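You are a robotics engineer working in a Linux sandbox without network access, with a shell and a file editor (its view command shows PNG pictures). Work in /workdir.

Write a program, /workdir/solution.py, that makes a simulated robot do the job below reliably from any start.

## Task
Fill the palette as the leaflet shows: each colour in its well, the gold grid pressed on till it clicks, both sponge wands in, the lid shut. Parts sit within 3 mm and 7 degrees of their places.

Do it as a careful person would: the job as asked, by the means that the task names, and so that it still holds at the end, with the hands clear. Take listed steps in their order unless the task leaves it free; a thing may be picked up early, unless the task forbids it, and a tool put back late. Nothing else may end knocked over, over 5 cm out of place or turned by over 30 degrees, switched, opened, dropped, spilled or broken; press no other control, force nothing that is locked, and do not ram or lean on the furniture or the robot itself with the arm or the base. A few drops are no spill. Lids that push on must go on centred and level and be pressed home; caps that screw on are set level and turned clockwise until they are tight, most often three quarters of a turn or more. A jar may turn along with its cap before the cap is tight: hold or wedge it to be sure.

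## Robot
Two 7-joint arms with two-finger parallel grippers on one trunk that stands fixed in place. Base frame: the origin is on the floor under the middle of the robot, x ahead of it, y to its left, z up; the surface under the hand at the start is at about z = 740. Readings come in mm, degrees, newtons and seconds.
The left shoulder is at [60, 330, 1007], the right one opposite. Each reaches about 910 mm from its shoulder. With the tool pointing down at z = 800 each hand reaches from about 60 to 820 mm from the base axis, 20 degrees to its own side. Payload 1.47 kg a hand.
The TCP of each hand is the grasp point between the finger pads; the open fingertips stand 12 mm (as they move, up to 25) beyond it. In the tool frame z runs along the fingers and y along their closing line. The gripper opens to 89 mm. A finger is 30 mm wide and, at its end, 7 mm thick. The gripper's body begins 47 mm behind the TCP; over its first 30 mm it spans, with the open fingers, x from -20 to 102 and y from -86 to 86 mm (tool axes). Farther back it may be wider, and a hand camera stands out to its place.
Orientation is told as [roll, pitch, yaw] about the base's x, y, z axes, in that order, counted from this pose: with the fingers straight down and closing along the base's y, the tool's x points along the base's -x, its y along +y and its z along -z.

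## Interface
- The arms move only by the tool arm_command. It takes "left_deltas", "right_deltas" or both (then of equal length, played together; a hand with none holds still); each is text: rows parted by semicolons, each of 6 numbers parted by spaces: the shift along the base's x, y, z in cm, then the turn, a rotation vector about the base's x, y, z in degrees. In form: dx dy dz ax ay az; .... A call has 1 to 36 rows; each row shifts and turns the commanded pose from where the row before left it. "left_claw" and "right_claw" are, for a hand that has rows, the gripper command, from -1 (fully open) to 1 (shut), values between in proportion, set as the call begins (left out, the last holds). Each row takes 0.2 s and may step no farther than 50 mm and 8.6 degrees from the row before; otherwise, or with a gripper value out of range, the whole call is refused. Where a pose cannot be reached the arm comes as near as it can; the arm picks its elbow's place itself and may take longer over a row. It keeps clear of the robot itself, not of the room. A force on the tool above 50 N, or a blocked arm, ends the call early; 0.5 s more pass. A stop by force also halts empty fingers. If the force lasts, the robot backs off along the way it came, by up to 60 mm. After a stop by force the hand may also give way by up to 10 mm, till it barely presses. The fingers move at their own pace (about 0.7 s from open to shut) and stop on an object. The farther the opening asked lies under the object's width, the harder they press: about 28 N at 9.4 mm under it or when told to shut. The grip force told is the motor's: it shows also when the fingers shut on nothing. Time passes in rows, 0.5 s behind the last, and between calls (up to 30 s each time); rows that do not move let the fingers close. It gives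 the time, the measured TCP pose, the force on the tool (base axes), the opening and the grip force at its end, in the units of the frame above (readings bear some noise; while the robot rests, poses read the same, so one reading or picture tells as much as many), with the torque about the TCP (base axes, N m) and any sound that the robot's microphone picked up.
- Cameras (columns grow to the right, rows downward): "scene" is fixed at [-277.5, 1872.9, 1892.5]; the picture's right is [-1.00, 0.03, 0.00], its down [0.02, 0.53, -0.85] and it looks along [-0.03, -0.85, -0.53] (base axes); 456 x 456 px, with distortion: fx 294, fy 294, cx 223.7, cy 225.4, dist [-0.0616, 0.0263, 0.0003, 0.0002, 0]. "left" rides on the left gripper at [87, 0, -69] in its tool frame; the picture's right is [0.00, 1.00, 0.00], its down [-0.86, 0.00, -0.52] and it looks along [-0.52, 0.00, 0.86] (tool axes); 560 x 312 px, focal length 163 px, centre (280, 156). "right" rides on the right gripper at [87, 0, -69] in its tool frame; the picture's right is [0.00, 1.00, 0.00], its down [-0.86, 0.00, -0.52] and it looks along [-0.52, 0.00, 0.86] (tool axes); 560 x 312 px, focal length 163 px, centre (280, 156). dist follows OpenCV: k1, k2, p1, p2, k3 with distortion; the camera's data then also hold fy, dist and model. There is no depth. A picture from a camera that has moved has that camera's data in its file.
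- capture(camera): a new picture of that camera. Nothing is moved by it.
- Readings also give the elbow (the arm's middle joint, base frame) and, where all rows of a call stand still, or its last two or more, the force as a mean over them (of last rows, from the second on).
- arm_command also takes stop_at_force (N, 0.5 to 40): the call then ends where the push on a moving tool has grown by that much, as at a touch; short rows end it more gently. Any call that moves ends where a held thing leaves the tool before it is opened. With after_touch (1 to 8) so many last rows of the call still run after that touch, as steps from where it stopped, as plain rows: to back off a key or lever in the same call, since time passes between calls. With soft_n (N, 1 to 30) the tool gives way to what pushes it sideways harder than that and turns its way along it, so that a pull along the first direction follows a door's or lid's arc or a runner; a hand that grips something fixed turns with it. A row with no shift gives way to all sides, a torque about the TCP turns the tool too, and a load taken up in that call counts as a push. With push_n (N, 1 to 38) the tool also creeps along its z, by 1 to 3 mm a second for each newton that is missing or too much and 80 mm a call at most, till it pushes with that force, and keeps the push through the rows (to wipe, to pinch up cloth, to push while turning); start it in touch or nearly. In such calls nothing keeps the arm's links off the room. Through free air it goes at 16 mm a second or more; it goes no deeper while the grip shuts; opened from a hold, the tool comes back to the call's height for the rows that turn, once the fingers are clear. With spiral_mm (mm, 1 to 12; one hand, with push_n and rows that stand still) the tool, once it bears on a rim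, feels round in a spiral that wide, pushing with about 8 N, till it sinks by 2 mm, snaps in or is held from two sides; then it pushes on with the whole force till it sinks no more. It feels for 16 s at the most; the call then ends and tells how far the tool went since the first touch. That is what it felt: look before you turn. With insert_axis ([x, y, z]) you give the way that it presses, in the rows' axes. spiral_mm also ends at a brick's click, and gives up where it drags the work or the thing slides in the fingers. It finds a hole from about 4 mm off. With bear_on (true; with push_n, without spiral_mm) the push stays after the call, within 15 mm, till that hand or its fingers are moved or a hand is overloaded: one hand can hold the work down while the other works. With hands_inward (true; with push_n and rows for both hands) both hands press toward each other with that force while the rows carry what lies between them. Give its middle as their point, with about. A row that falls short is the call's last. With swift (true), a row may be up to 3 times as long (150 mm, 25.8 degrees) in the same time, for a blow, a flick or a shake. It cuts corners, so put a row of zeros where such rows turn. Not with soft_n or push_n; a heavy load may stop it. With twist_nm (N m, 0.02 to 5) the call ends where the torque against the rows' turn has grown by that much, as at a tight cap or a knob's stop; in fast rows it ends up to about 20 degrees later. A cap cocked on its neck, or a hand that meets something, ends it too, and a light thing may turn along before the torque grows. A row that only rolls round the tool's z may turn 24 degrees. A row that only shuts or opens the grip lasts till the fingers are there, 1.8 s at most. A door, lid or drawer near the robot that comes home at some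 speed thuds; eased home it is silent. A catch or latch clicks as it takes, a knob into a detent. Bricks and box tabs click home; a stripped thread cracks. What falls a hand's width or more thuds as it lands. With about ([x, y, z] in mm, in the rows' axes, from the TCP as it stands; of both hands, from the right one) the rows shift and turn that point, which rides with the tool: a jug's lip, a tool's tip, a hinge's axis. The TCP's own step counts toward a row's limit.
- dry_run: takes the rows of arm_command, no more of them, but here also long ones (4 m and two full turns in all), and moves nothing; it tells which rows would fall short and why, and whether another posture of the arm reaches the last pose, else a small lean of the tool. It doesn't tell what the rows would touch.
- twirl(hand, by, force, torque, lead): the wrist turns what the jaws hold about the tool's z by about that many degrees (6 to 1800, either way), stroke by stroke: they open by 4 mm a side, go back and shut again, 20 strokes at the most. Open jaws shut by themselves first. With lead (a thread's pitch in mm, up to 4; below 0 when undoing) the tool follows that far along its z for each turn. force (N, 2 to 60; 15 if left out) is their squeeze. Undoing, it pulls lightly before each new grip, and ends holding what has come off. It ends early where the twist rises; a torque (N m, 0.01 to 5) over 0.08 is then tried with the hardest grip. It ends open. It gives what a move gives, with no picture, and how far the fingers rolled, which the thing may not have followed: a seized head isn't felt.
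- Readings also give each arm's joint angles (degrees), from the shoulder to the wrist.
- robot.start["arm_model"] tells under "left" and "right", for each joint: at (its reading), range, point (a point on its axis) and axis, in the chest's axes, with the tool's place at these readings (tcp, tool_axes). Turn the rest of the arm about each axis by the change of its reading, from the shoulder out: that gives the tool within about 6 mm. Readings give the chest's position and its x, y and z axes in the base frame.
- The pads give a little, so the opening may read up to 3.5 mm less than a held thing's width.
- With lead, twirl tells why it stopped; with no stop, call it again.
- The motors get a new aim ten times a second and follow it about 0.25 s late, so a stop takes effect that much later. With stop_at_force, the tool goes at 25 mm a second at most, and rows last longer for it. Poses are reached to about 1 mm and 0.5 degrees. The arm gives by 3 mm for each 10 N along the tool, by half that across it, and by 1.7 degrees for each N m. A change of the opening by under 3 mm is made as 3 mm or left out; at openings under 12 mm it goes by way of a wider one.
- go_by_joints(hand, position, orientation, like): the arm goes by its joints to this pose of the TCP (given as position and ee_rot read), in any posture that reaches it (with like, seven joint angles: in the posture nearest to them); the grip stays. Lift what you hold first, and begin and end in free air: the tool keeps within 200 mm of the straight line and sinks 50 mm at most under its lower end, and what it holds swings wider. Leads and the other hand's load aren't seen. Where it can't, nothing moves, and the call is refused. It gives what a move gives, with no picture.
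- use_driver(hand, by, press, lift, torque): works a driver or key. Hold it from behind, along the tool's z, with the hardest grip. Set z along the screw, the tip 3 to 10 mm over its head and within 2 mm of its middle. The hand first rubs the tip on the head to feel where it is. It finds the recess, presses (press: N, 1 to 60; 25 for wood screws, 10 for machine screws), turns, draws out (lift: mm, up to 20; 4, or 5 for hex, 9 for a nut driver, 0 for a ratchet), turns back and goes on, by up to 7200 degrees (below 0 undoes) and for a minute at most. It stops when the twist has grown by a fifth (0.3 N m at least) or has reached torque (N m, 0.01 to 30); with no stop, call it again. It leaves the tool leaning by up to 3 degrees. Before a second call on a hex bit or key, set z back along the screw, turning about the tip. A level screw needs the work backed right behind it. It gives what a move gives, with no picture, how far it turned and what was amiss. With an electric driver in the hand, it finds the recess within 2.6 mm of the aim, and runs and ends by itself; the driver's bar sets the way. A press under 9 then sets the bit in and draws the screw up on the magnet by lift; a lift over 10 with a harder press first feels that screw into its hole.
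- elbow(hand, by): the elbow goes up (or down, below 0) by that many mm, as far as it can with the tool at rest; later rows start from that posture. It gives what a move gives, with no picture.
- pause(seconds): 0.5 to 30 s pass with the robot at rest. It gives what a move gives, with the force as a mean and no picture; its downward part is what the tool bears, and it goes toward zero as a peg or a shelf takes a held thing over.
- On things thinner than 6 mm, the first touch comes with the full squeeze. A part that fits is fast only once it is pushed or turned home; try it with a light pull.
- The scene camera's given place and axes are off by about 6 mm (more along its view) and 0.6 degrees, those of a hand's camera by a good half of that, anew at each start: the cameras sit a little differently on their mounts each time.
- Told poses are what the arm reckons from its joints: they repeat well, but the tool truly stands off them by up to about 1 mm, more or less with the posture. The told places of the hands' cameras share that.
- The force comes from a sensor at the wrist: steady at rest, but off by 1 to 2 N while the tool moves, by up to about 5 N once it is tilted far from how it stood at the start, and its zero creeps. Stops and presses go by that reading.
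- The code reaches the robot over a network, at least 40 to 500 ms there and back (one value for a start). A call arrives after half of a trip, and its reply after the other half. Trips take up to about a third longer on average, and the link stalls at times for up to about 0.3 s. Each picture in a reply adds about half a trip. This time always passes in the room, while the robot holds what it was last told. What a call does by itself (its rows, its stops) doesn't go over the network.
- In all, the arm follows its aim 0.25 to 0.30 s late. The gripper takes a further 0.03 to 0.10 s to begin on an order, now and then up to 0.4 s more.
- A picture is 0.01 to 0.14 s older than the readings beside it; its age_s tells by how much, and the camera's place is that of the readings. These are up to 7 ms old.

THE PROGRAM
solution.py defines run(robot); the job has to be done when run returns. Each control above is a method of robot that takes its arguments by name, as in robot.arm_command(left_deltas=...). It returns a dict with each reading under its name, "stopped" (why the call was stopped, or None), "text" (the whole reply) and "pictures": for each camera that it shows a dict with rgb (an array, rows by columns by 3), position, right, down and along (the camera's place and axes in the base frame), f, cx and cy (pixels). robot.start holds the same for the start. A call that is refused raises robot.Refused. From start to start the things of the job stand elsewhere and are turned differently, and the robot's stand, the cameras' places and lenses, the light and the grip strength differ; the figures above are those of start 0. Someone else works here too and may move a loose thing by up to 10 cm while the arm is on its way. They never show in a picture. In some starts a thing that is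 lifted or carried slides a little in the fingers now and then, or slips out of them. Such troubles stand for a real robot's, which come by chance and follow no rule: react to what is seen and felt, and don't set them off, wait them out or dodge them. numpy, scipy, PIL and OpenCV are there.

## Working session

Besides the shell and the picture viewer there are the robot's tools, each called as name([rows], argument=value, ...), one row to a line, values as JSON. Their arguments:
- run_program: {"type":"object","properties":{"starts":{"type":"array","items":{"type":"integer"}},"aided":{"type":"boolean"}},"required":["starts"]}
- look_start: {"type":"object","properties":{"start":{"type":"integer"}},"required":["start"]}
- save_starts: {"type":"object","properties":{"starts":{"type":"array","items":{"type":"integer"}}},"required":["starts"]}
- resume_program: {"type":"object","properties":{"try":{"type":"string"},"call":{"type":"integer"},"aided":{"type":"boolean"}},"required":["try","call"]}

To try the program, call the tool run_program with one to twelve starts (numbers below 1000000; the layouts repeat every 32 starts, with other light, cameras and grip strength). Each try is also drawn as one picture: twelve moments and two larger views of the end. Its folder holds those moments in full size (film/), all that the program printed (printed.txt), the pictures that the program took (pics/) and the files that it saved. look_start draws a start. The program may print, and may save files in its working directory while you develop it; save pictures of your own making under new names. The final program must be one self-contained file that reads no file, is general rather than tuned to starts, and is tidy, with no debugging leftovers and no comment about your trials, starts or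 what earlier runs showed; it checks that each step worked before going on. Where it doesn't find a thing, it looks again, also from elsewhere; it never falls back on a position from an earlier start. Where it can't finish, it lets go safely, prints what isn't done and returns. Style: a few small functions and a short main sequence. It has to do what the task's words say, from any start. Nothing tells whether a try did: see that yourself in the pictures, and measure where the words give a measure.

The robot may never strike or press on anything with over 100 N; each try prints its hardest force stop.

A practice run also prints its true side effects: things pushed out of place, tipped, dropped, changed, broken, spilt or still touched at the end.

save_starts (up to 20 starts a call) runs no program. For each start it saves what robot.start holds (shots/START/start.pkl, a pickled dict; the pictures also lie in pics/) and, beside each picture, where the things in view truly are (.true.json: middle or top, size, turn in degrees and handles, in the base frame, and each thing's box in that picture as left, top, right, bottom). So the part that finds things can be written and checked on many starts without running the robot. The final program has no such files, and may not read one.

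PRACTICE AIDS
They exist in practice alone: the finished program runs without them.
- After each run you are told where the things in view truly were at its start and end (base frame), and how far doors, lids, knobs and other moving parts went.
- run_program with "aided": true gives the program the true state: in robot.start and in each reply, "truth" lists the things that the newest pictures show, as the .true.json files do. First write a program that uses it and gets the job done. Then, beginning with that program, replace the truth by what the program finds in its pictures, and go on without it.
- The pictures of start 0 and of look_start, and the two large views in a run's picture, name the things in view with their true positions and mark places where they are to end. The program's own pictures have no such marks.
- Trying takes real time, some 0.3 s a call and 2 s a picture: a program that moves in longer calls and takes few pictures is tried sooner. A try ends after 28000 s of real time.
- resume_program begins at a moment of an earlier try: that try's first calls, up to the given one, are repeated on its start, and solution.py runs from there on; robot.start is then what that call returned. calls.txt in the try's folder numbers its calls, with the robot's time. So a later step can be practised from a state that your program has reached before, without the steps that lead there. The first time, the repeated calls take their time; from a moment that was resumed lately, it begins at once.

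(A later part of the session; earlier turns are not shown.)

```bash
cd /workdir; cat src/p2_find.py
```

```text
# ---- Finding things in pictures ----

DARKNESS, GOLDNESS = np.full(3, -1 / 3), np.array([0.6, 0.4, -1.0])


def merged(views, marks, points):
    """One map of the marks of several views, at a mesh of points. The nearest view counts most."""
    total, count = 0, 1e-9
    for view, own in zip(views, marks):
        values, seen = view.sample(points, own)
        weight = seen * (100 / np.linalg.norm(points - view.eye, axis=-1)) ** 4
        total, count = total + weight * values, count + weight
    return np.float32(total / count)


def best_match(marks, points, pattern, yaws, reach=132, allowed=True):
    """How well, and at which place, a pattern fits a map of marks best.

    The pattern is a function of x and y. It gives masks, each above 0 where the marks should be high.
    """
    step = np.linalg.norm(points[1, 0] - points[0, 0])
    best = (-np.inf, None)
    for yaw in yaws:
        local = mesh(np.array([0, 0, 0, -yaw]), reach, reach, step)
        fits = [cv2.filter2D(marks, -1, np.float32(mask / np.abs(mask).sum()), borderType=cv2.BORDER_CONSTANT)
                for mask in pattern(local[..., 0], local[..., 1])]
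        fit = allowed * (np.min(fits, 0) + np.mean(fits, 0)) / 2
        if fit.max() > best[0]:
            best = (fit.max(), np.array([*points[np.unravel_index(fit.argmax(), fit.shape)], yaw]))
    return best


def case_pattern(x, y):
    outside = np.maximum(np.abs(x + 16.5) - 77.5, np.abs(y) - 61)
    return [(outside < 0) - 1.0 * ((outside > 6) & (outside < 34))]


def spot_case(views):
    """Roughly where the black case's middle well is, or None."""
    points = mesh(np.array([540, 0, CASE_TOP, 0]), 360, 480, 3)
    dark = merged(views, [np.sign(view.tone @ DARKNESS - 0.65) for view in views], points)
    fit, place = best_match(dark, points, case_pattern, range(-20, 21, 4))
    return place if fit > 0.6 else None


COLOURS = {"cream": (0.22, 0.16, 0.01), "yellow": (0.30, 0.12, -1.03), "orange": (0.25, -0.39, -1.03),
           "pink": (0.30, -0.16, -0.01), "red": (0.03, -1.10, -0.98), "brown": (-0.48, -0.83, -1.00),
           "green": (-0.78, -0.19, -0.69), "blue": (-0.95, -0.58, 0.03), "purple": (-0.35, -0.80, -0.14)}
SHADES = {**COLOURS, "bench": (0, 0, 0), "black": (-1.1, -1.12, -1.11), "gold": (0.1, -0.13, -0.76),
          "handle": (0.06, -0.56, -0.30)}


def unlikeness(tones, shade):
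    """How far tones are from a shade, seen directly or through the clear lid. Brightness counts little."""
    weights = np.float32(np.eye(3) - 0.28)
    veiled = [np.log((1 - veil) * np.exp(shade) + veil * np.array([0.84, 0.77, 0.76])) for veil in (0, 0.36, 0.52)]
    return np.min([np.linalg.norm((tones - np.float32(tone)) @ weights, axis=-1) for tone in veiled], 0)


def likeness(tones, name):
    """From -1 to 1: how much nearer tones are to one shade than to any other."""
    own = unlikeness(tones, SHADES[name])
    other = np.min([unlikeness(tones, shade) for key, shade in SHADES.items() if key != name], 0)
    return (other - own) / (other + own)


def greyness(tones):
    """High on light grey things like a pan's back, low on dark and coloured ones."""
    return np.clip(tones.mean(-1) - np.ptp(tones, axis=-1), -0.5, 0.25)


def name_of(tone):
    """The pan colour that a tone is, or None."""
    misses = {name: unlikeness(tone, shade) for name, shade in {**COLOURS, None: (0, 0, 0)}.items()}
    name = min(misses, key=misses.get)
    return name if misses[name] < 0.15 else None


def in_local(place, points):
    return (points[..., :3] - place[:3]) @ turn(0, 0, place[3])


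def on_bench(case, point):
    """Whether a point is in the working space between the bench's edge, the wall, the bottles and the leaflet."""
    x, y, _ = np.moveaxis(in_local(case, point), -1, 0)
    return (x > -255) & (x < 215) & (y > -410) & (y < 345)


def fit_pan(view, guess, colour):
    """The place of a pan of this colour that covers the guessed point, or None."""
    points = mesh(np.array([*guess[:3], 0]), 32, 32, 0.5)
    tones, seen = view.sample(points)
    offsets = (points - guess[:3]) @ (1, 1j, 0)
    core, ring = seen & (np.abs(offsets) < 6), seen & (np.abs(np.abs(offsets) - 22) < 2)
    if not (core.any() and ring.any()):
        return None
    tints = np.exp(tones) - np.exp(tones).mean(-1, keepdims=True)
    inside, outside = np.median(tints[core], 0), np.median(tints[ring], 0)
    if np.linalg.norm(inside) < 1.2 * np.linalg.norm(outside):
        return None
    cover = (tints - outside) @ (inside - outside) / np.sum((inside - outside) ** 2)
    patches = cv2.connectedComponents(np.uint8(cv2.GaussianBlur(cover, (0, 0), 1) > 0.5))[1]
    patch = (patches == np.median(patches[core])) & (patches > 0)
    if not 500 < patch.sum() / 4 < 900 or seen[patch].mean() < 0.97:
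        return None
    middle = offsets[patch].mean()
    if abs(middle) > 7 or name_of(np.median(tones[np.abs(offsets - middle) < 7], 0)) != colour:
        return None
    spokes = offsets[patch] - middle
    oblong, square = (np.sum(spokes ** power) / np.sum(np.abs(spokes) ** power) for power in (2, 4))
    if abs(oblong) > 0.16 or abs(square) < 0.2:
        return None
    return np.array([guess[0] + middle.real, guess[1] + middle.imag, guess[2], np.angle(-square, deg=True) / 4])


def find_pans(view, case, colours=COLOURS, height=TABLE + PAN_HEIGHT):
    """The pans that a view shows whole, by colour."""
    smooth, found = cv2.GaussianBlur(view.tone, (0, 0), 0.8), {}
    bare = unlikeness(smooth, (0, 0, 0))
    for colour in colours:
        alike = view.free & (unlikeness(smooth, COLOURS[colour]) < np.minimum(bare, 0.16))
        alike = cv2.morphologyEx(alike, cv2.MORPH_OPEN, np.ones((3, 3)))
        _, _, sizes, middles = cv2.connectedComponentsWithStats(alike)
        for index in np.argsort(-sizes[1:, cv2.CC_STAT_AREA]) + 1:
            guess = view.lift(middles[index], height)
            if on_bench(case, guess) and np.linalg.norm(guess - view.eye) < 480:
                place = fit_pan(view, guess, colour)
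                if place is not None:
                    found[colour] = place
                    break
    return found


def calibrate(views, sightings):
    """Finds how the camera really sits on its hand, from pans that several of its views show."""
    names = sorted({colour for found in sightings for colour in found})
    pixels = [{colour: view.project(place[:3]) for colour, place in found.items()}
              for view, found in zip(views, sightings)]

    def misses(unknowns):
        spots = dict(zip(names, unknowns[6:].reshape(-1, 2)))
        result = [unknowns[:3] / 12, unknowns[3:6] / 1.5]
        for view, found in zip(views, pixels):
            view.set_mount(unknowns[:6])
            result += [view.project(np.r_[spots[colour], TABLE + PAN_HEIGHT]) - found[colour] for colour in found]
        return np.concatenate(result)

    spots = [np.median([found[colour][:2] for found in sightings if colour in found], 0) for colour in names]
    mount = least_squares(misses, np.r_[np.zeros(6), np.ravel(spots)], loss="cauchy", f_scale=0.5).x[:6]
    for view in views:
        view.set_mount(mount)
    return mount


def edge_marks(x, y, z=0.0, sides="+x -x +y -y"):
    """Points along some sides of a level rectangle, each with its outward direction."""
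    marks = []
    for side in sides.split():
        sign, spans = float(side[0] + "1"), (x, y) if side[1] == "x" else (y, x)
        for run in np.arange(spans[1][0] + 4, spans[1][1] - 3.9, 3.0):
            mark = np.array([[spans[0][int(sign > 0)], run, z], [sign, 0, 0]])
            marks.append((mark if side[1] == "x" else mark[:, [1, 0, 2]]).ravel())
    return np.array(marks)


WELLS = [(x, y) for x in (PITCH, 0, -PITCH) for y in (PITCH, 0, -PITCH)]
CASE_EDGES = np.vstack([edge_marks((-56, 61), (-61.1, 61.1), 0, "+y -y"), edge_marks((-91, -61), (-61, 61), 8, "+y -y")]
                       + [edge_marks((-56, 60.9), span, 0, "+x") for span in ((-62, -44), (-33, 33), (44, 62))])
OPENING_EDGES = edge_marks((-15.2, 15.2), (-15.2, 15.2)) * (1, 1, 1, -1, -1, 1)
GRID_EDGES = np.vstack([edge_marks((-61, 61), (-61, 61))] + [OPENING_EDGES + (*well, 0, 0, 0, 0) for well in WELLS])


def edge_shifts(view, pose, edges, quality, span):
    """How far out a view shows each edge mark of a thing at a pose, and how that changes with the pose."""
    axes, offsets = axes_of(pose) @ DOWN, np.arange(-span, span + 0.1, 0.25)
    arms, normals = edges[:, :3] @ axes.T, edges[:, 3:] @ axes.T
    rays = pose[:3] + arms - view.eye
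    tones, seen = view.sample(pose[:3] + arms[:, None] + normals[:, None] * offsets[:, None])
    fall = -gaussian_filter1d(np.exp(tones) @ quality, 2, axis=1, order=1, mode="nearest")
    peak = np.maximum(fall - 0.6 * fall.max(1, keepdims=True), 1e-9)
    shifts = np.where(fall.max(1) > 0.006, peak @ offsets / peak.sum(1), 50)
    pulls = normals - axes[:, 2] * dot(normals, rays) / dot(axes[:, 2], rays)
    usable = seen.all(1) & (dot(normals, rays)[:, 0] > 0)
    return shifts[usable], np.c_[pulls, np.radians(np.cross(arms, pulls))[:, [2, 0, 1]]][usable]


def fit_edges(views, place, edges, quality, level=True):
    """Refines a place by those of a thing's top edges that stand against what lies behind it, or gives None.

    The quality weighs red, green and blue so that it is higher on the thing. For a thing that need not be level,
    the height is fitted too and the lean is added to the place.
    """
    pose, free = make_pose(place, place[3]), [0, 1, 3] if level else list(range(6))
    for span in (5.0, 5.0, 2.5) if level else (8.0, 6.0, 5.0, 4.0, 2.5):
        shifts, rates = map(np.concatenate, zip(*(edge_shifts(view, pose, edges, quality, span) for view in views)))
        rates, change = rates[:, free], np.zeros(len(free))
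        for scale in (4, 2, 1, 0.6, 0.6):
            weighted = rates.T / (1 + ((shifts - rates @ change) / scale) ** 2)
            change = np.linalg.solve(weighted @ rates + 0.01 * np.eye(len(free)), weighted @ shifts)
        pose[free] += change
    agreed = np.abs(shifts - rates @ change) < 1.2
    firm = np.linalg.eigvalsh(rates[agreed].T @ rates[agreed])[0] > 2.5
    return pose[:free[-1] + 1] if firm and agreed.mean() > 0.55 else None


def grid_pattern(x, y):
    outside = np.maximum(np.abs(x), np.abs(y)) - 61
    hole = np.maximum(np.abs(wrap(x, PITCH)), np.abs(wrap(y, PITCH)))
    return [(outside < 0) * ((hole > 15) - 1.0 * (hole < 10)) - 0.5 * ((outside > 8) & (outside < 16))]


def find_grid(views, case, height=TABLE + 8):
    """The place of the gold grid if it lies level, or None."""
    points = mesh(np.array([*at(case, -20, -30)[:2], height - 3, 0]), 270, 400, 2.5)
    gold = merged(views, [np.sign(view.tone @ GOLDNESS - 0.3) for view in views], points)
    fit, place = best_match(gold, points, grid_pattern, range(0, 90, 4))
    if fit < 0.3:
        return None
    place[2] = height
    nearest = sorted(views, key=lambda view: np.linalg.norm(view.eye - place[:3]))[:3]
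    return fit_edges(nearest, place, GRID_EDGES, GOLDNESS)


def oblong_pattern(half_x, half_y):
    """A pattern with one mask for each side of a rectangle: a band inside it against a band outside."""
    def pattern(x, y):
        sides = ((x, y, half_x, half_y), (-x, y, half_x, half_y), (y, x, half_y, half_x), (-y, x, half_y, half_x))
        for out, run, half, span in sides:
            inner, outer = ((np.abs(run) < span - 1) & (out > low) & (out < high)
                            for low, high in ((max(half - 7.5, 1 - half), half - 1), (half + 0.5, half + 3.5)))
            yield inner / inner.sum() - outer / outer.sum()
    return pattern


def sweep(views, marks, near, allowed, pattern, reach, yaws, least, rise=2):
    """The place round a point where a pattern fits best, at whichever height the views agree on it, or None."""
    meshes = (mesh(np.array([*near[:2], height, 0]), reach + 120, reach + 120, rise / 2)
              for height in np.arange(TABLE + 4, TABLE + 31, rise))
    fit, place = max((best_match(merged(views, marks, points), points, pattern, yaws, reach, allowed(points))
                      for points in meshes), key=lambda match: match[0])
    return place if fit > least else None


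def find_upright(views, marks, near, allowed):
    """The place of a pan that stands or leans on its edge, with x the way that its colour faces, or None."""
    points = mesh(np.array([*near[:2], TABLE + 16, 0]), 120, 120, 1)
    shown = [cv2.blur(np.float32(merged([view], [own], points) > 0.3), (15, 15)) for view, own in zip(views, marks)]
    total = sum(shown) * allowed(points)
    if total.max() < 0.6:
        return None
    best = np.unravel_index(total.argmax(), total.shape)
    facing = sum(area[best] * unit(view.eye - points[best]) for view, area in zip(views, shown))
    return np.array([*points[best][:2], TABLE + 28, np.degrees(np.arctan2(facing[1], facing[0]))])


def pinkness(tones):
    """About 1 on a wand's handle and 0 on grey, white and gold things."""
    return np.clip(np.exp(tones) @ (1.0, -1.9, 0.9) / 0.65, 0, 1)


def fit_wand(view, guess):
    """The place of the wand whose handle passes the guessed point, with its axis as the place's z, or None."""
    points = mesh(np.array([*guess[:3], 0]), 46, 46, 0.5)
    tones, seen = view.sample(points)
    offsets, pink = (points - guess[:3]) @ (1, 1j, 0), cv2.GaussianBlur(np.float32(pinkness(tones)), (0, 0), 1)
    best = np.where(np.abs(offsets) < 5, pink, 0)
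    patches = cv2.connectedComponents(np.uint8(pink > 0.5 * best.max()))[1]
    patch = patches == patches.flat[best.argmax()]
    middle = offsets[patch].mean()
    heading = np.exp(0.5j * np.angle(np.sum((offsets[patch] - middle) ** 2)))
    spokes = (offsets[patch] - middle) / heading
    length, width = 12 ** 0.5 * spokes.real.std(), 12 ** 0.5 * spokes.imag.std()
    if best.max() < 0.3 or not (47 < length < 62 and width < 12) or seen[patch].mean() < 0.97:
        return None
    slant = (guess[:3] - view.eye) @ (1, 1j, 0) / heading / (view.eye[2] - guess[2])
    middle -= (2.5 * slant.real + 1j * slant.imag) * heading
    return np.array([guess[0] + middle.real, guess[1] + middle.imag, guess[2], np.angle(heading, deg=True)])


def find_wands(view, case, height=TABLE + 15):
    alike = view.free & (unlikeness(cv2.GaussianBlur(view.tone, (0, 0), 0.6), SHADES["handle"]) < 0.16)
    _, _, sizes, middles = cv2.connectedComponentsWithStats(alike)
    found = []
    for guess in view.lift(middles[1:][sizes[1:, cv2.CC_STAT_AREA] > 12], height):
        place = fit_wand(view, guess) if on_bench(case, guess) and np.linalg.norm(guess - view.eye) < 420 else None
        if place is not None and all(np.linalg.norm(place[:2] - other[:2]) > 4 for other in found):
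            found.append(place)
    return found


def find_leaflet(views, case):
    """The middle of the leaflet's foot, where the bench meets its white paper."""
    best = (-np.inf, None)
    for yaw in case[3] + np.arange(-8, 9, 2):
        points = mesh(np.array([*at(case, 230, 0, -12), yaw]), 50, 140, 2)
        rise = 0
        for view in views:
            tones, seen = view.sample(points)
            rise += np.clip(gaussian_filter1d(tones[..., 0], 1.5, axis=0, order=1), -0.05, 0.05) * (seen & seen[::-1])
        rise = rise.mean(1)
        if rise.max() > best[0]:
            best = (rise.max(), np.array([*points[rise.argmax(), 70], yaw]))
    return best[1]


def colour_ends(view, point, direction, half_width):
    """How far from a point, in a direction, the coloured face under it ends. None if it is not coloured."""
    runs, across = np.arange(-9, 9.1, 0.25), np.linspace(-half_width, half_width, 9)
    tones, _ = view.sample(point + runs[:, None, None] * direction + across[:, None] * view.tool[:, 1])
    tints = (np.exp(tones) - np.exp(tones).mean(-1, keepdims=True)).mean(1)
    inside = tints[:12].mean(0)
    if np.linalg.norm(inside) < 0.03:
        return None
    fall = -gaussian_filter1d(tints @ inside, 2, order=1, mode="nearest")
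    peak = np.maximum(fall - 0.6 * fall.max(), 1e-12)
    return peak @ runs / peak.sum()


def lid_edge(case, angle, y=0.0):
    return at(case, *HINGE + turn(0, angle, 0) @ (-LID_LENGTH, y, 0))


def lid_angle(view, case):
    """How far the lid stands open, by the gold tab in the middle of its edge. None if the tab is not in sight."""
    angles, across = np.arange(60, 125, 0.5), np.arange(-42, 43, 4)
    tones, seen = view.sample(np.array([[lid_edge(case, angle, y) for y in across] for angle in angles]))
    gold = np.clip(tones @ GOLDNESS, 0, 0.7)
    tab, rim = ((gold * seen)[:, part].sum(1) / (seen[:, part].sum(1) + 1)
                for part in (abs(across) < 20, abs(across) > 24))
    fit = gaussian_filter1d(tab - rim, 1.5)
    return angles[fit.argmax()] if fit.max() > 0.1 else None
```

```bash
cd /workdir; cat src/p3_move.py src/p4_parts.py
```

```text
# ---- Moving the arms ----

def posture(side, poses):
    """With the elbow up: the arm's stretch, the slack left in its last joint, and how far its wrist bends down."""
    tool = axes_of(poses)
    fingers = tool[..., 2]
    wrist = poses[..., :3] - 247 * fingers - SHOULDERS[side]
    forearm = wrist
    for _ in range(3):
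        offset = unit(forearm - fingers * dot(forearm, fingers))
        offset = offset * np.sign(dot(offset, wrist))
        line = wrist - 76 * offset
        span = np.linalg.norm(line, axis=-1, keepdims=True)
        bend = np.arccos(np.clip((span ** 2 + 351 ** 2 - 298 ** 2) / (702 * span), -1, 1)) + 0.22
        up = unit(np.array([0, 0, 1]) - line * line[..., 2:] / span ** 2)
        forearm = np.cos(bend) * line / span - np.sin(bend) * up
    roll = np.degrees(np.arctan2(dot(np.cross(tool[..., 0], offset), fingers), dot(tool[..., 0], offset)))[..., 0]
    guess = poses[..., 3] - middle_yaw(side, poses)
    crook = np.degrees(np.arcsin(-dot(fingers, np.sin(bend) * line / span + np.cos(bend) * up)))[..., 0]
    return span[..., 0], 180 - np.abs(guess + wrap(roll - guess)), crook


def within_reach(side, poses, least_slack=8.0):
    span, slack, crook = posture(side, poses)
    return (span < 642) & (span > 190) & (slack > least_slack) & (crook > -15)


def middle_yaw(side, points):
    """The yaw at which the last joint is in the middle of its range."""
    away = points[..., :2] - SHOULDERS[side][:2]
    return np.degrees(np.arctan2(away[..., 1], away[..., 0])) + (180 if side == "left" else -180)


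def for_arm(side, pose):
    """The same pose, its yaw counted so that the last joint is inside its range."""
    middle = middle_yaw(side, pose)
    return make_pose(pose, middle + wrap(pose[3] - middle), pose[4:])


def elbow_up(side, pose):
    """Rough joint angles at a pose with the fingers down."""
    sign, middle = 1 if side == "left" else -1, middle_yaw(side, pose)
    return np.array([180 - sign * middle, 10, 0, 110, 0, 60, sign * (pose[3] - middle)])


def between(start, goal, stride=40.0):
    """Poses from behind the start to the goal, each a short row from the last."""
    change = goal - start
    count = max(np.linalg.norm(change[:3]) / stride, (abs(change[3]) + np.linalg.norm(change[4:])) / 8, 1)
    return np.linspace(start, goal, int(np.ceil(count)) + 1)[1:]


def along(poses, stride=40.0):
    return np.concatenate([between(a, b, stride) for a, b in zip(poses, poses[1:])])


def block(place, x, y, z, axes=None):
    """A box as (middle, axes, half sizes), from its spans in the axes of a place."""
    axes = turn(0, 0, place[3]) @ (np.eye(3) if axes is None else axes)
    spans = np.array([x, y, z], float)
    return place[:3] + axes @ spans.mean(1), axes, np.ptp(spans, axis=1) / 2


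def gaps(poses, parts, boxes):
    """The least gap at each pose between the hand's blocks and the boxes, by separating axes."""
    poses = np.atleast_2d(poses)
    middles, frames, halves = (np.array(column) for column in zip(*boxes))
    tool = axes_of(poses)
    ours, theirs = np.broadcast_arrays(tool.swapaxes(1, 2)[:, None], frames.swapaxes(1, 2)[None])
    crossed = unit(np.cross(ours[:, :, :, None], theirs[:, :, None]).reshape(*ours.shape[:2], 9, 3) + 1e-9)
    lines = np.concatenate([ours, theirs, crossed], 2)
    in_tool = lines @ tool[:, None]
    spans = parts.reshape(-1, 3, 2)
    apart = in_tool @ spans.mean(2).T + lines @ (poses[:, None, :3] - middles)[..., None]
    widths = np.abs(in_tool) @ np.ptp(spans, axis=2).T / 2 + np.abs(lines @ frames) @ halves[..., None]
    return (np.abs(apart) - widths).max(2).min((1, 2))


class Arm:
    """The joints of an arm, to foresee where its elbow goes."""

    def __init__(self, start, side):
        model, chest = start["arm_model"][side], np.array(start["chest axes"]).T
        self.zero, self.ranges = np.array(model["at"]), np.array(model["range"])
        self.points = np.array([*model["point"], model["tcp"]]) @ chest.T + start["chest position"]
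        self.lines = unit(np.array(model["axis"]) @ chest.T)
        self.tool = chest @ np.array(model["tool_axes"]).T
        self.elbow_bound = -np.inf

    def forward(self, joints):
        """A point and the direction of each joint's axis, the TCP as the last point, and the tool's axes."""
        points, lines, tool = self.points.copy(), self.lines.copy(), self.tool
        swings = Rotation.from_rotvec(self.lines * (joints - self.zero)[:, None], degrees=True).as_matrix()
        for index in reversed(range(7)):
            points[index:] = points[index] + (points[index:] - points[index]) @ swings[index].T
            lines[index:], tool = lines[index:] @ swings[index].T, swings[index] @ tool
        return points, lines, tool

    def solve(self, joints, pose, third=None):
        """The joints at a pose nearby, reached with the least motion or with a given angle of the third."""
        goal = axes_of(pose)
        for _ in range(3 if third is None else 14):
            points, lines, tool = self.forward(joints)
            rates = np.vstack([np.cross(lines, points[7] - points[:7]).T, lines.T])
            miss = np.r_[pose[:3] - points[7], Rotation.from_matrix(goal @ tool.T).as_rotvec()]
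            if third is not None:
                rates = np.vstack([rates, np.eye(7)[2]])
                miss = np.r_[miss, np.clip(np.radians(third - joints[2]), -0.2, 0.2)]
            joints = joints + np.degrees(np.clip(np.linalg.lstsq(rates, miss, rcond=None)[0], -0.5, 0.5))
        return joints

    def good_for(self, joints, poses):
        """Through how many of the poses the joints stay in their ranges and the elbow up and off the wall."""
        for count, pose in enumerate(poses):
            joints = self.solve(joints, pose)
            inside = np.all((joints > self.ranges[:, 0] + 3) & (joints < self.ranges[:, 1] - 3))
            if not inside or abs(joints[2]) > 50 or self.forward(joints)[0][3, 1] < self.elbow_bound:
                return count
        return len(poses)


class Hand:
    """One arm with its gripper and camera."""

    def __init__(self, robot, side):
        self.robot, self.side, self.reply = robot, side, robot.start
        self.arm = Arm(robot.start, side)
        self.mount = np.zeros(6)
        self.load = None
        self.sounds = ""
        self.aim = self.pose()

    def read(self, name):
        return np.array(self.reply[f"{self.side}_{name}"], float)

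    def opening(self):
        return float(self.read("grip_width"))

    def tool(self):
        return Rotation.from_euler("xyz", self.read("ee_rot"), degrees=True).as_matrix() @ DOWN

    def pose(self):
        """The measured pose, its yaw counted on through whole turns as the last joint tells."""
        point, tool = self.read("position"), self.tool()
        sideways = np.cross((0, 0, -1), tool[:, 2])
        lean = unit(sideways + 1e-12) * np.degrees(np.arcsin(np.linalg.norm(sideways)))
        level = turn(*-lean) @ tool
        guess = middle_yaw(self.side, point) + (1 if self.side == "left" else -1) * self.read("joint angles")[6]
        return make_pose(point, guess + wrap(np.degrees(np.arctan2(-level[0, 1], level[1, 1])) - guess), lean)

    def holds(self):
        """Whether the fingers have a load, and it keeps them apart."""
        return self.load is not None and self.opening() > self.load[0].least_width

    def blocks(self, opening=None):
        return hand_blocks(self.opening() if opening is None else opening)

    def room(self, poses, boxes, opening=None):
        """The least gap at each pose between the boxes and the hand with its load, opened as now or as given."""
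        room = gaps(poses, np.vstack([self.blocks(), self.blocks(opening)]), boxes)
        if self.load is None:
            return room
        part, grip = self.load
        twist, blocks = part.load(grip)
        return np.minimum(room, gaps(np.add(poses, (0, 0, 0, twist, 0, 0)), blocks, boxes))

    def rows(self, poses):
        poses = np.array([self.aim, *poses])
        axes = axes_of(poses)
        turns = Rotation.from_matrix(axes[1:] @ axes[:-1].swapaxes(1, 2)).as_rotvec(degrees=True)
        rows = np.hstack([np.diff(poses[:, :3], axis=0) / 10, turns])
        return {f"{self.side}_deltas": "; ".join(" ".join(f"{value:.4f}" for value in row) for row in rows)}

    def play(self, poses, opening=None, **options):
        """One call of the arm. Tells whether it was stopped."""
        if opening is not None:
            options[f"{self.side}_claw"] = float(np.clip(1 - opening / 44.5, -1, 1))
        try:
            self.reply = self.robot.arm_command(**self.rows(poses), **options)
        except self.robot.Refused as refusal:
            raise Trouble(f"a move of the {self.side} hand was refused: {refusal}") from refusal
        self.sounds += str(self.reply.get("heard", ""))
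        miss = self.pose() - poses[-1]
        arrived = not self.reply["stopped"] and np.abs(miss).max() < 2.5
        self.aim = poses[-1] + 0.25 * miss if arrived else self.pose()
        return bool(self.reply["stopped"])

    def follow(self, goals, opening=None, stride=40.0):
        """Goes through the goals in straight lines, and on again where the arm fell short."""
        poses = list(along([self.aim, *goals], stride))
        setbacks = 0
        while poses:
            part, poses = poses[:34], poses[34:]
            if self.play([*part, part[-1]], opening):
                raise Trouble(f"the {self.side} hand was {self.reply['stopped'].split(';')[0]}")
            if self.load and not self.holds():
                raise Trouble(f"the {self.load[0].name} has slipped out")
            if np.abs(self.aim - part[-1]).max() > 2.5:
                setbacks += 1
                if setbacks > 3:
                    raise Trouble(f"the {self.side} hand fell short of a pose")
                nearest = np.argmin([np.linalg.norm(pose - self.aim) for pose in part])
                poses = [*between(self.aim, part[nearest], stride), *part[nearest + 1:], *poses]

    def settle(self, goal):
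        """Goes to a pose nearby as exactly as the arm can."""
        self.follow([goal], stride=12.0)
        for _ in range(2):
            miss = goal - self.pose()
            if np.abs(miss[:4]).max() > 0.45:
                self.play([self.aim + miss] * 2)

    def touch(self, goal, force=3.0):
        """Creeps down toward the goal. Tells whether something was touched first; the hand then rests on it."""
        stride = max(1.5, np.linalg.norm((goal - self.aim)[:3]) / 35)
        touched = self.play(between(self.aim, goal, stride), stop_at_force=force)
        if touched:
            self.play([self.aim - (0, 0, 1.2, 0, 0, 0)])
        return touched

    def draw_back(self, distance):
        """Backs off along the fingers."""
        self.follow([self.aim - (*distance * self.tool()[:, 2], 0, 0, 0)], stride=12.0)

    def grip(self, opening):
        self.play([self.aim] * 3, opening)
        return self.opening()

    def good_for(self, poses):
        return self.arm.good_for(self.read("joint angles"), poses)

    def swivel(self, poses):
        """Swings the elbow, with the tool at rest in free air, to suit the poses that come next."""
        rough = elbow_up(self.side, self.aim) if np.linalg.norm(self.aim[4:]) < 10 else self.read("joint angles")
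        postures = [self.arm.solve(rough, self.aim, third) for third in (0, -12, 12, -25, 25, -40, 40)]
        joints = max(postures, key=lambda joints: self.arm.good_for(joints, [self.aim, *poses]))
        try:
            self.reply = self.robot.go_by_joints(hand=self.side, position=self.read("position").tolist(),
                                                 orientation=self.read("ee_rot").tolist(), like=joints.tolist())
        except self.robot.Refused:
            return
        self.aim = self.pose()

    def prepare(self, goals):
        """Swings the elbow beforehand if it would come to an end on the way through the goals."""
        poses = along([self.aim, *goals], 15.0)
        if self.good_for(poses) < len(poses):
            self.swivel(poses)

    def view_of(self, reply):
        return View(reply["pictures"][self.side], self.read("position"), self.tool(), self.opening(), self.mount)

    def look(self):
        return self.view_of(self.robot.capture(camera=self.side))
# ---- The parts ----

HOVER, CLEARANCE = 34.0, 15.0
FLAT, ASKEW, FACE_DOWN, UPRIGHT = "flat", "askew", "face down", "upright"


class Grip(NamedTuple):
    """A way to hold a part: where it sits in the tool's axes, the tool's yaw against the part's,
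    the tool's lean about its closing line (tilt) and across it (roll), and how awkward all this is."""
    anchor: np.ndarray
    twist: float
    tilt: float = 0.0
    roll: float = 0.0
    cost: float = 0.0

    def pose(self, side, place, rise=0.0):
        """The hand's pose at the part's place, or drawn back from there till it is so much higher."""
        upright = turn(0, 0, place[3] + self.twist)
        lean = upright @ (self.roll, self.tilt, 0) + np.r_[place[4:], 0, 0, 0][:3]
        pose = make_pose(place, place[3] + self.twist, lean)
        pose[:3] += upright @ (rise * np.tan(np.radians(self.tilt)), 0, rise) - axes_of(pose) @ self.anchor
        return for_arm(side, pose)


def at_fingertips(width, depth, tilt=0.0, aside=4.0):
    """Where a point sits in the tool's axes when the fingertips' lowest edge is at a depth under it."""
    return np.array([-15 * np.sign(tilt), 0, tip_of(width)]) + turn(0, -tilt, 0) @ (aside * np.sign(tilt), 0, -depth)


class Part:
    """A loose part. Its place is None while it is held or lost.

    Its home is given in the case's axes, and so is the lowest level to which the fingertips may bring it there.
    Each kind tells its spans and symmetry; the tool's yaws to take it and to seat it (twists, seat_twists);
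    the fingers' openings (approach, squeeze, width, release); its height when laid out (found_at);
    how far over its home it may be let go (seat_play), and how far off that it may seem to sit (leeway).
    """
    centred_axes = [1]

    def __init__(self, name, home, lowest=-2.0):
        self.name, self.home, self.lowest = name, home, lowest
        self.place, self.lie, self.seated = None, FLAT, False
        self.lost_at, self.searches = None, 0
        self.least_width = (self.squeeze + self.width) / 2

    def lose(self, near):
        self.place, self.seated, self.lost_at, self.searches = None, False, near[:3], 0

    def found(self, place, lie=FLAT):
        """Takes note of a place whose height was measured. Tells whether there is one."""
        if place is not None:
            bench_height = TABLE - self.spans[2][0]
            level = place[2] < bench_height + 2.5 and np.linalg.norm(place[4:]) < 2
            self.place = np.array([*place[:2], bench_height, place[3]]) if level else place
            self.lie = ASKEW if lie == FLAT and not level else lie
        return place is not None

    def goal(self, case, back=0.0):
        x, y, z, yaw = self.home
        return np.array([*at(case, x - back, y, z), case[3] + yaw])

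    def is_near(self, place, other, distance, angle):
        turned = abs(wrap(place[3] - other[3], self.symmetry))
        return np.linalg.norm(place[:2] - other[:2]) < distance and turned < angle

    def at_home(self, case):
        goal = self.goal(case)
        return self.is_near(self.place, goal, self.leeway, 7) and abs(self.place[2] - goal[2]) < 4.5

    def fills(self, opening):
        """Whether fingers that were told to squeeze have the part between them."""
        return self.least_width < opening < self.width + 2.5

    def load(self, grip):
        """The held part as a block in the tool's axes, once these are turned by the yaw given with it."""
        corners = np.array(list(itertools.product(*self.spans))) @ turn(0, grip.tilt, 0) @ DOWN
        corners += turn(0, 0, self.twists[0]) @ grip.anchor
        return self.twists[0], np.stack([corners.min(0), corners.max(0)], 1).reshape(1, 6)

    def seen_held(self, view, anchor):
        """Where a view shows the held part in the tool's axes. None if it has slid far."""
        return anchor


class Pan(Part):
    symmetry, twists, seat_twists = 90, (0, 90, 180, 270), (0,)
    squeeze, width, release = 20.0, 28.0, 32.0
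    found_at, seat_play, leeway = TABLE + PAN_HEIGHT, 3.0, 4.0
    STEEP = 60

    def __init__(self, colour, well):
        super().__init__(f"{colour} pan", (*well, 4, 0))
        self.colour = colour

    @property
    def spans(self):
        return (-14, 14), (-14, 14), (-28 if self.lie == UPRIGHT else -PAN_HEIGHT, 0)

    @property
    def approach(self):
        return 38.0 if self.lie == ASKEW else 44.0

    def grips(self):
        if self.lie == UPRIGHT:
            return [Grip(at_fingertips(self.width, 12.0), twist, cost=twist / 6) for twist in (0, 180)]
        steep = [Grip(at_fingertips(self.width, 6.8, self.STEEP, 5.0), twist, self.STEEP) for twist in self.twists]
        plain = [Grip(at_fingertips(self.width, 6.0 if tilt else 5.8, tilt), twist + skew, tilt,
                      cost=abs(tilt) + 2 * abs(skew))
                 for tilt in (0, 15, -15, 25, -25, 35, -35, 45) for skew in (0, 12, -12) for twist in self.twists]
        return plain + steep * (self.lie == FACE_DOWN)

    def seen_in(self, view, case, height):
        return list(find_pans(view, case, [self.colour], height).values())

    def seen_held(self, view, anchor):
        shift = colour_ends(view, view.tcp + view.tool @ (anchor + (13, 0, 0)), view.tool[:, 0], 8)
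        return None if shift is None or abs(shift) > 2.8 else anchor + (shift - np.clip(shift / 2, -0.6, 0.6), 0, 0)

    def search(self, views, near, allowed):
        marks = [likeness(view.tone, self.colour) for view in views]
        return self.found(sweep(views, marks, near, allowed, oblong_pattern(13.5, 13.5), 23, range(0, 90, 6), 0.25))

    def search_upset(self, views, near, allowed, tall):
        """Looks for the pan's grey back, and then for its colour on an upright face."""
        marks = [greyness(view.tone) for view in views]
        if self.found(sweep(views, marks, near, allowed, oblong_pattern(14, 14), 23, range(0, 90, 6), 0.1), FACE_DOWN):
            return True
        for view in views:
            view.blank(tall)
        marks = [likeness(view.tone, self.colour) for view in views]
        return self.found(find_upright(views, marks, near, allowed), UPRIGHT)


class Grid(Part):
    """Held by a crossing of its bars, with a finger in each of two openings that meet there."""
    spans, symmetry, twists, seat_twists = ((-61, 61), (-61, 61), (-8, 0)), 90, (45, 135, 225, 315), (45, 135, 225, 315)
    approach, squeeze, width, release = 46.7, 32.0, 40.7, 46.7
    found_at, seat_play, leeway = TABLE + 8, 2.0, 4.5
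    centred_axes = [0, 1]

    def grips(self):
        crossing = at_fingertips(self.width, 5.3)
        return [Grip(crossing + (0, side, 0), twist) for side in (-26.9, 26.9) for twist in self.twists]

    def seen_in(self, view, case, height):
        place = find_grid([view], case, height)
        return [] if place is None else [place]

    def search(self, views, near, allowed):
        marks = [likeness(view.tone, "gold") for view in views]
        place = sweep(views, marks, near, allowed, grid_pattern, 110, range(0, 90, 3), 0.2, 4)
        return place is not None and self.found(fit_edges(views, place, GRID_EDGES, GOLDNESS, level=False))


class Wand(Part):
    spans, symmetry, twists, seat_twists = ((-44, 44), (-4, 4), (-4.5, 4)), 180, (0, 180), (0, 180)
    squeeze, width, release = 0.0, 5.8, 10.0
    found_at, seat_play, leeway = TABLE + 15, 12.0, 3.5

    @property
    def approach(self):
        return 16.0 if self.lie == ASKEW else 28.0

    def grips(self):
        leans = [(0, roll) for roll in (0, 12, -12, 24, -24, 34, -34)] + [(tilt, 0) for tilt in (20, -20, 35, -35)]
        return [Grip(at_fingertips(self.width, depth + 3 * bool(tilt), tilt), twist, tilt, roll,
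                     cost=abs(tilt) + abs(roll) + cost)
                for tilt, roll in leans for depth, cost in ((3.8, 0), (2.2, 8)) for twist in self.twists]

    def seen_in(self, view, case, height):
        return find_wands(view, case, height)

    def seen_held(self, view, anchor):
        shift = colour_ends(view, view.tcp + view.tool @ (anchor + (27.4, 0, -2.5)), view.tool[:, 0], 1.5)
        return None if shift is None or abs(shift) > 6 else anchor + (shift - np.clip(shift / 2, -0.8, 0.8), 0, 0)

    def search(self, views, near, allowed):
        marks = [likeness(view.tone, "handle") for view in views]
        return self.found(sweep(views, marks, near, allowed, oblong_pattern(27.4, 3), 33, range(0, 180, 4), 0.2))
```

```bash
cd /workdir; cat src/p5_bench.py
```

```text
# ---- The bench ----

FLOOR = [block(np.array([500, 0, TABLE, 0]), (-600, 600), (-900, 900), (-40, 0))]


class Bench:
    """What is known of the things on the bench, and the ways between them."""

    def __init__(self, hands, case):
        self.hands, self.case, self.nest = hands, case, case
        self.active, self.wanted = None, None
        self.lid = LID_OPEN
        self.leaflet = np.array([*at(case, 208, 0, -12), case[3]])
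        self.pans = [Pan(colour, well) for colour, well in zip(COLOURS, WELLS)]
        self.grid = Grid("gold grid", (-0.6, 0, 9, 0))
        self.wands = [Wand("inner wand", (-70, 0, 2.5, 90), 8.3), Wand("outer wand", (-84.3, 0, 2.5, 90), 3.0)]
        self.parts = [*self.pans, self.grid, *self.wands]
        self.rest = []
        self.shunned = []
        hands["right"].arm.elbow_bound = case[1] - 270

    def tall_things(self, lid=None):
        """The lid, the leaflet, the row of bottles and the wall, as boxes."""
        hinge = np.array([*at(self.case, *HINGE), self.case[3]])
        return [block(hinge, (-LID_LENGTH - 3, 4), (-64, 64), (-2, 5), turn(0, self.lid if lid is None else lid, 0)),
                block(self.leaflet, (-6, 100), (-330, 330), (0, 320), turn(0, 27, 0)),
                block(self.case, (-215, 115), (345, 560), (-12, 82)),
                block(self.case, (-400, 500), (-500, -415), (-12, 900))]

    def rest_boxes(self):
        return [block(wand, (-44, 44), (-18, 18), (-15, 3)) for wand in self.rest]

    def low_things(self, but=None):
        """The case in its nest, the wands' rest and the parts, as boxes."""
        spans = [((-109, 84), (-85, 85), (-12, -6)), ((-104, 72), (-70, 70), (-12, 0)), ((-95, -61), (-61, 61), (0, 8))]
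        on_rest = isinstance(but, Wand) and but.place is not None and but.place[2] > TABLE + 12
        return ([block(self.case, *span) for span in spans] + ([] if on_rest else self.rest_boxes())
                + [block(part.place, *part.spans) for part in self.parts if part is not but and part.place is not None])

    def heard(self, sound):
        return any(sound in hand.sounds for hand in self.hands.values())

    def all_things(self):
        return FLOOR + self.tall_things() + self.low_things()

    def pose(self, x, y, height, yaw, lean=(0.0, 0.0)):
        """A pose given in the case's axes, at a height over the bench."""
        return make_pose([*at(self.case, x, y)[:2], TABLE + height], self.case[3] + yaw, lean)

    def detours(self, start, goal):
        """Ways from a pose to another, the shortest first: straight, round the case, over the lid."""
        spots = [start[:3], goal[:3]] + [at(self.case, x, y) for x in (-130, -40, 120) for y in (-190, 0, 190)]
        ways = [[goal]]
        for height in (max(start[2], goal[2]), TABLE + 140, TABLE + 235):
            ends = [make_pose([*pose[:2], max(height, pose[2])], pose[3], pose[4:]) for pose in (start, goal)]
            ways.append([*ends, goal])
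            for spot in spots:
                first, last = (make_pose([*spot[:2], height], pose[3], pose[4:]) for pose in (start, goal))
                ways += [[ends[0], *middle, ends[1], goal] for middle in ([first], [last], [first, last])]
        for side in (-170, 170):
            first, last = (pose + (0, self.case[1] + side - pose[1], 0, 0, 0, 0) for pose in (start, goal))
            ways += [[first, goal], [last, goal], [first, last, goal]]
        return sorted(ways, key=lambda way: sum(np.linalg.norm(step[:3]) + abs(step[3]) + 10 * step.any()
                                                for step in np.diff([start, *way], axis=0)))

    def way(self, hand, goal, opening=None):
        """The rows of a way to a pose that keeps clear of things and within the arm's reach, or None."""
        boxes, ends = self.all_things(), np.array([hand.aim, goal])
        room, slack = hand.room(ends, boxes, opening) - 1.5, min(8.0, posture(hand.side, hand.aim)[1] - 2)
        ways = self.detours(hand.aim, goal) if gaps(goal, hand.blocks(opening), self.tall_things())[0] > 0 else []
        for margin, stride in ((12.0, 30.0 if hand.load else 45.0), (2.5, 15.0)):
            for way in ways:
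                poses = along([hand.aim, *way], 15)
                needed = np.min(room + 0.2 * np.linalg.norm(poses[:, None, :3] - ends[:, :3], axis=-1), 1)
                if (within_reach(hand.side, poses[1:], slack).all()
                        and np.all(hand.room(poses, boxes, opening) > np.minimum(needed, margin))):
                    return along([hand.aim, *way], stride)
        return None

    def fly(self, hand, goal, opening=None):
        """Takes a hand to a pose, and minds its elbow on the way."""
        poses = self.way(hand, for_arm(hand.side, goal), opening)
        if poses is None:
            raise Trouble(f"no clear way for the {hand.side} hand")
        while len(poses):
            if hand.good_for(poses) < len(poses) and hand.room(hand.aim, self.all_things())[0] > 18:
                hand.swivel(poses)
            count = max(hand.good_for(poses), 3)
            hand.follow(poses[:count], opening, 48.0)
            poses = poses[count:]

    def park(self, hand):
        spot = np.array([340, 480 if hand.side == "left" else self.case[1] - 260, TABLE + 280])
        self.fly(hand, make_pose(spot, middle_yaw(hand.side, spot) + (-100 if hand.side == "left" else 100)))

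    def travel(self, hand, goal, opening=None):
        """Takes a hand to a pose, with the other one out of its way."""
        if hand is not self.active:
            self.park(self.hands["left" if hand.side == "right" else "right"])
            self.active = hand
        self.fly(hand, goal, opening)

    def sightings(self, part, view, height):
        """The places in a view that may be this part's, being no other part's."""
        taken = [other.place for other in self.parts if other is not part and other.place is not None
                 and type(other) is type(part)]
        return [place for place in part.seen_in(view, self.case, height)
                if all(np.linalg.norm(place[:2] - other[:2]) > 9 for other in taken)]

    def locate(self, part, views):
        """Takes a part to lie flat where the most views show it so. Tells whether any does."""
        seen = [(view.eye, place) for view in views for place in self.sightings(part, view, part.found_at)]
        groups = [[ray for ray in seen if np.linalg.norm(ray[1][:2] - place[:2]) < 22] for _, place in seen]
        if groups:
            _, part.place = min(max(groups, key=len), key=lambda ray: np.linalg.norm(ray[1][:3] - ray[0]))
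            part.lie = FLAT
        return bool(groups)

    def stops_round(self, point):
        """Poses from which the working hand's camera sees a point from four sides."""
        hand, stops = self.active, []
        for yaw in middle_yaw(hand.side, point) + np.array([-135, -45, 45, 135]):
            poses = np.array([make_pose(at(np.array([*point[:2], TABLE + height, yaw]), ahead), yaw)
                              for height in (100, 150, 200, 250) for ahead in (0, -60, 60)])
            good = within_reach(hand.side, poses) & (hand.room(poses, self.all_things(), OPEN) > 12)
            stops += [(hand.side, pose) for pose in poses[good][:1]]
        return stops

    def pale_things(self):
        """What may be taken for a pan's back: the cream pan, the wands' rest and the bench in the grid's openings."""
        cream, grid = self.pans[0].place, self.grid.place
        return ([(cream, 22)] * (cream is not None) + [(np.mean(self.rest or [0 * self.case], 0), 14)]
                + [(at(grid, *well), 9) for well in WELLS if grid is not None])

    def vacant(self, lookalikes, points):
        """Which points are on the bench, before the leaflet and off the lookalikes (places, each with a radius)."""
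        apart = [np.linalg.norm(points[..., :2] - place[:2], axis=-1) > radius for place, radius in lookalikes]
        return np.all([on_bench(self.case, points), in_local(self.leaflet, points)[..., 0] < -13, *apart], 0)

    def note_pans(self, view):
        """Takes note of loose pans that a view shows somewhere new."""
        loose = {pan.colour: pan for pan in self.pans if not pan.seated and pan.place is not None and pan.lie == FLAT}
        for colour, place in find_pans(view, self.case, list(loose)).items():
            if all(np.linalg.norm(place[:2] - pan.place[:2]) > 12 for pan in loose.values()):
                loose[colour].place = place

    def remeasure(self, views):
        """Follows the case within the play that it has in its nest: by its own edges, or by the grid on it."""
        rise, play, *marks = (8, 2.0, GRID_EDGES, GOLDNESS) if self.grid.seated else (0, 1.3, CASE_EDGES, DARKNESS)
        middle = self.nest + (0, 0, rise, 0)
        place = fit_edges(views, middle, *marks) if views else None
        if place is not None:
            self.case = self.nest + np.clip(place - middle, -play, play)

    def workable(self, hand, part, place, grips, tall, low):
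        """The grips with which a hand can work at a place, the best first, each with its cost there.

        The hand has to keep off tall things. Its fingers may meet low ones as they creep down, at a high cost.
        """
        poses = np.array([[grip.pose(hand.side, place, rise) for grip in grips] for rise in (0, CLEARANCE, HOVER)])
        blocks = hand_blocks(part.approach)
        span, slack, crook = posture(hand.side, poses)
        clear = np.min([gaps(row, blocks, boxes) for row, boxes in zip(poses, (tall, tall + low, tall + low))], 0)
        room = np.minimum(clear, gaps(poses[0], blocks, tall + low))
        possible = within_reach(hand.side, poses).all(0) & (clear > 2.5) & (gaps(poses[0], blocks, FLOOR) > 0.2)
        crossing = poses[0, :, 1] * (-1 if hand.side == "left" else 1)
        costs = (np.interp(room, (-20, 2.4, 2.5, 10), (600, 160, 22, 0)) + 0.5 * np.maximum(25 - slack.min(0), 0)
                 + np.maximum(span.max(0) - 625, 0) + 5 * np.maximum(15 - crook.min(0), 0)
                 + 0.4 * np.maximum(crossing - 150, 0))
        for side, pose in self.shunned:
            costs += 80 * (side == hand.side) * (np.abs(poses[2] - pose).max(1) < 20)
        options = [(cost + grip.cost, grip) for cost, grip, good in zip(costs, grips, possible) if good]
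        return sorted(options, key=lambda option: option[0])

    def sequels(self, hand, part, place, grip):
        """How a part taken with a grip can be set down where it is wanted, as (cost, grip, place).

        That is in its home; or, for a pan that lies face down, on its edge on the same spot.
        """
        if part.lie == FACE_DOWN:
            grips = [grip._replace(tilt=grip.tilt - 90)] * (grip.tilt == Pan.STEEP)
            goal, low = np.array([*place[:2], TABLE + 14, place[3]]), self.low_things(part)
        else:
            grips = [Grip(grip.anchor, twist) for twist in part.seat_twists if not grip.tilt]
            goal, low = part.goal(self.case), []
        options = self.workable(hand, part, goal, grips, self.tall_things(LID_OPEN), low) if grips else []
        yaw = grip.pose(hand.side, place)[3]
        return [(cost + abs(put.pose(hand.side, goal)[3] - yaw) / 12, put, goal) for cost, put in options if cost < 160]

    def hidden(self, part):
        """Whether a part lies so close behind the open lid that no good grip gets at it."""
        x, y, _ = in_local(self.case, part.place)
        if x < HINGE[0] or abs(y) > 110:
            return False
        things = self.tall_things(LID_OPEN), self.low_things(part)
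        return not any(cost < 32 for hand in self.hands.values()
                       for cost, _ in self.workable(hand, part, part.place, part.grips(), *things))

    def caged(self, part):
        """Whether a part lies in or under the loose grid."""
        if part is self.grid or self.grid.seated or self.grid.place is None:
            return False
        x, y, z = in_local(self.grid.place, part.place)
        return max(abs(x), abs(y)) < 55 and z < 4.5

    def picks(self, part, place):
        """Ways to take a part from a place, the best first, as (hand, grip, sequel's grip, sequel's place)."""
        options, things = [], (self.tall_things(), self.low_things(part))
        for hand in self.hands.values():
            for cost, grip in self.workable(hand, part, place, part.grips(), *things):
                aside = (90 + abs(grip.tilt) / 2, None, None)
                more, *sequel = min(self.sequels(hand, part, place, grip), key=lambda way: way[0], default=aside)
                options.append((cost + more + 12 * (hand is not self.active), hand, grip, *sequel))
        return [option[1:] for option in sorted(options, key=lambda option: option[0])]

    def free_spot(self, hand, part, grip):
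        """A clear place on the bench where a hand can lay a part and a plain grip take it again, and the grip there."""
        long, wide = np.array(part.spans)[:2, 1] + (36 if part.lie in (FACE_DOWN, UPRIGHT) else 18)
        spots = [np.array([*at(self.case, x, y)[:2], TABLE - part.spans[2][0], self.case[3]])
                 for x in np.arange(long - 250, 65, 24) for y in range(-312, 289, 24)]
        tall, low = self.tall_things(), self.low_things(part) + self.rest_boxes()
        space = np.array([[-long, long, -wide, wide, -50, 0]])
        room = gaps([make_pose([*spot[:2], TABLE + 2], spot[3]) for spot in spots], space, tall + low)
        middle = (hand.aim[:3] + at(self.case, -200)) / 2
        grips = [Grip(grip.anchor, twist, grip.tilt) for twist in part.twists]
        for spot in sorted(itertools.compress(spots, room > 0), key=lambda spot: np.linalg.norm(spot[:3] - middle)):
            options = self.workable(hand, part, spot + (0, 0, 4, 0), grips, tall + low, [])
            if options and any(put and not pick.cost for _, pick, put, _ in self.picks(part, spot)[:1]):
                options.sort(key=lambda pair: pair[0] + abs(pair[1].pose(hand.side, spot)[3] - hand.aim[3]) / 12)
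                for _, put in options:
                    if self.way(hand, put.pose(hand.side, spot, HOVER)) is not None:
                        return put, spot
        raise Trouble(f"no free spot for the {part.name}")
```

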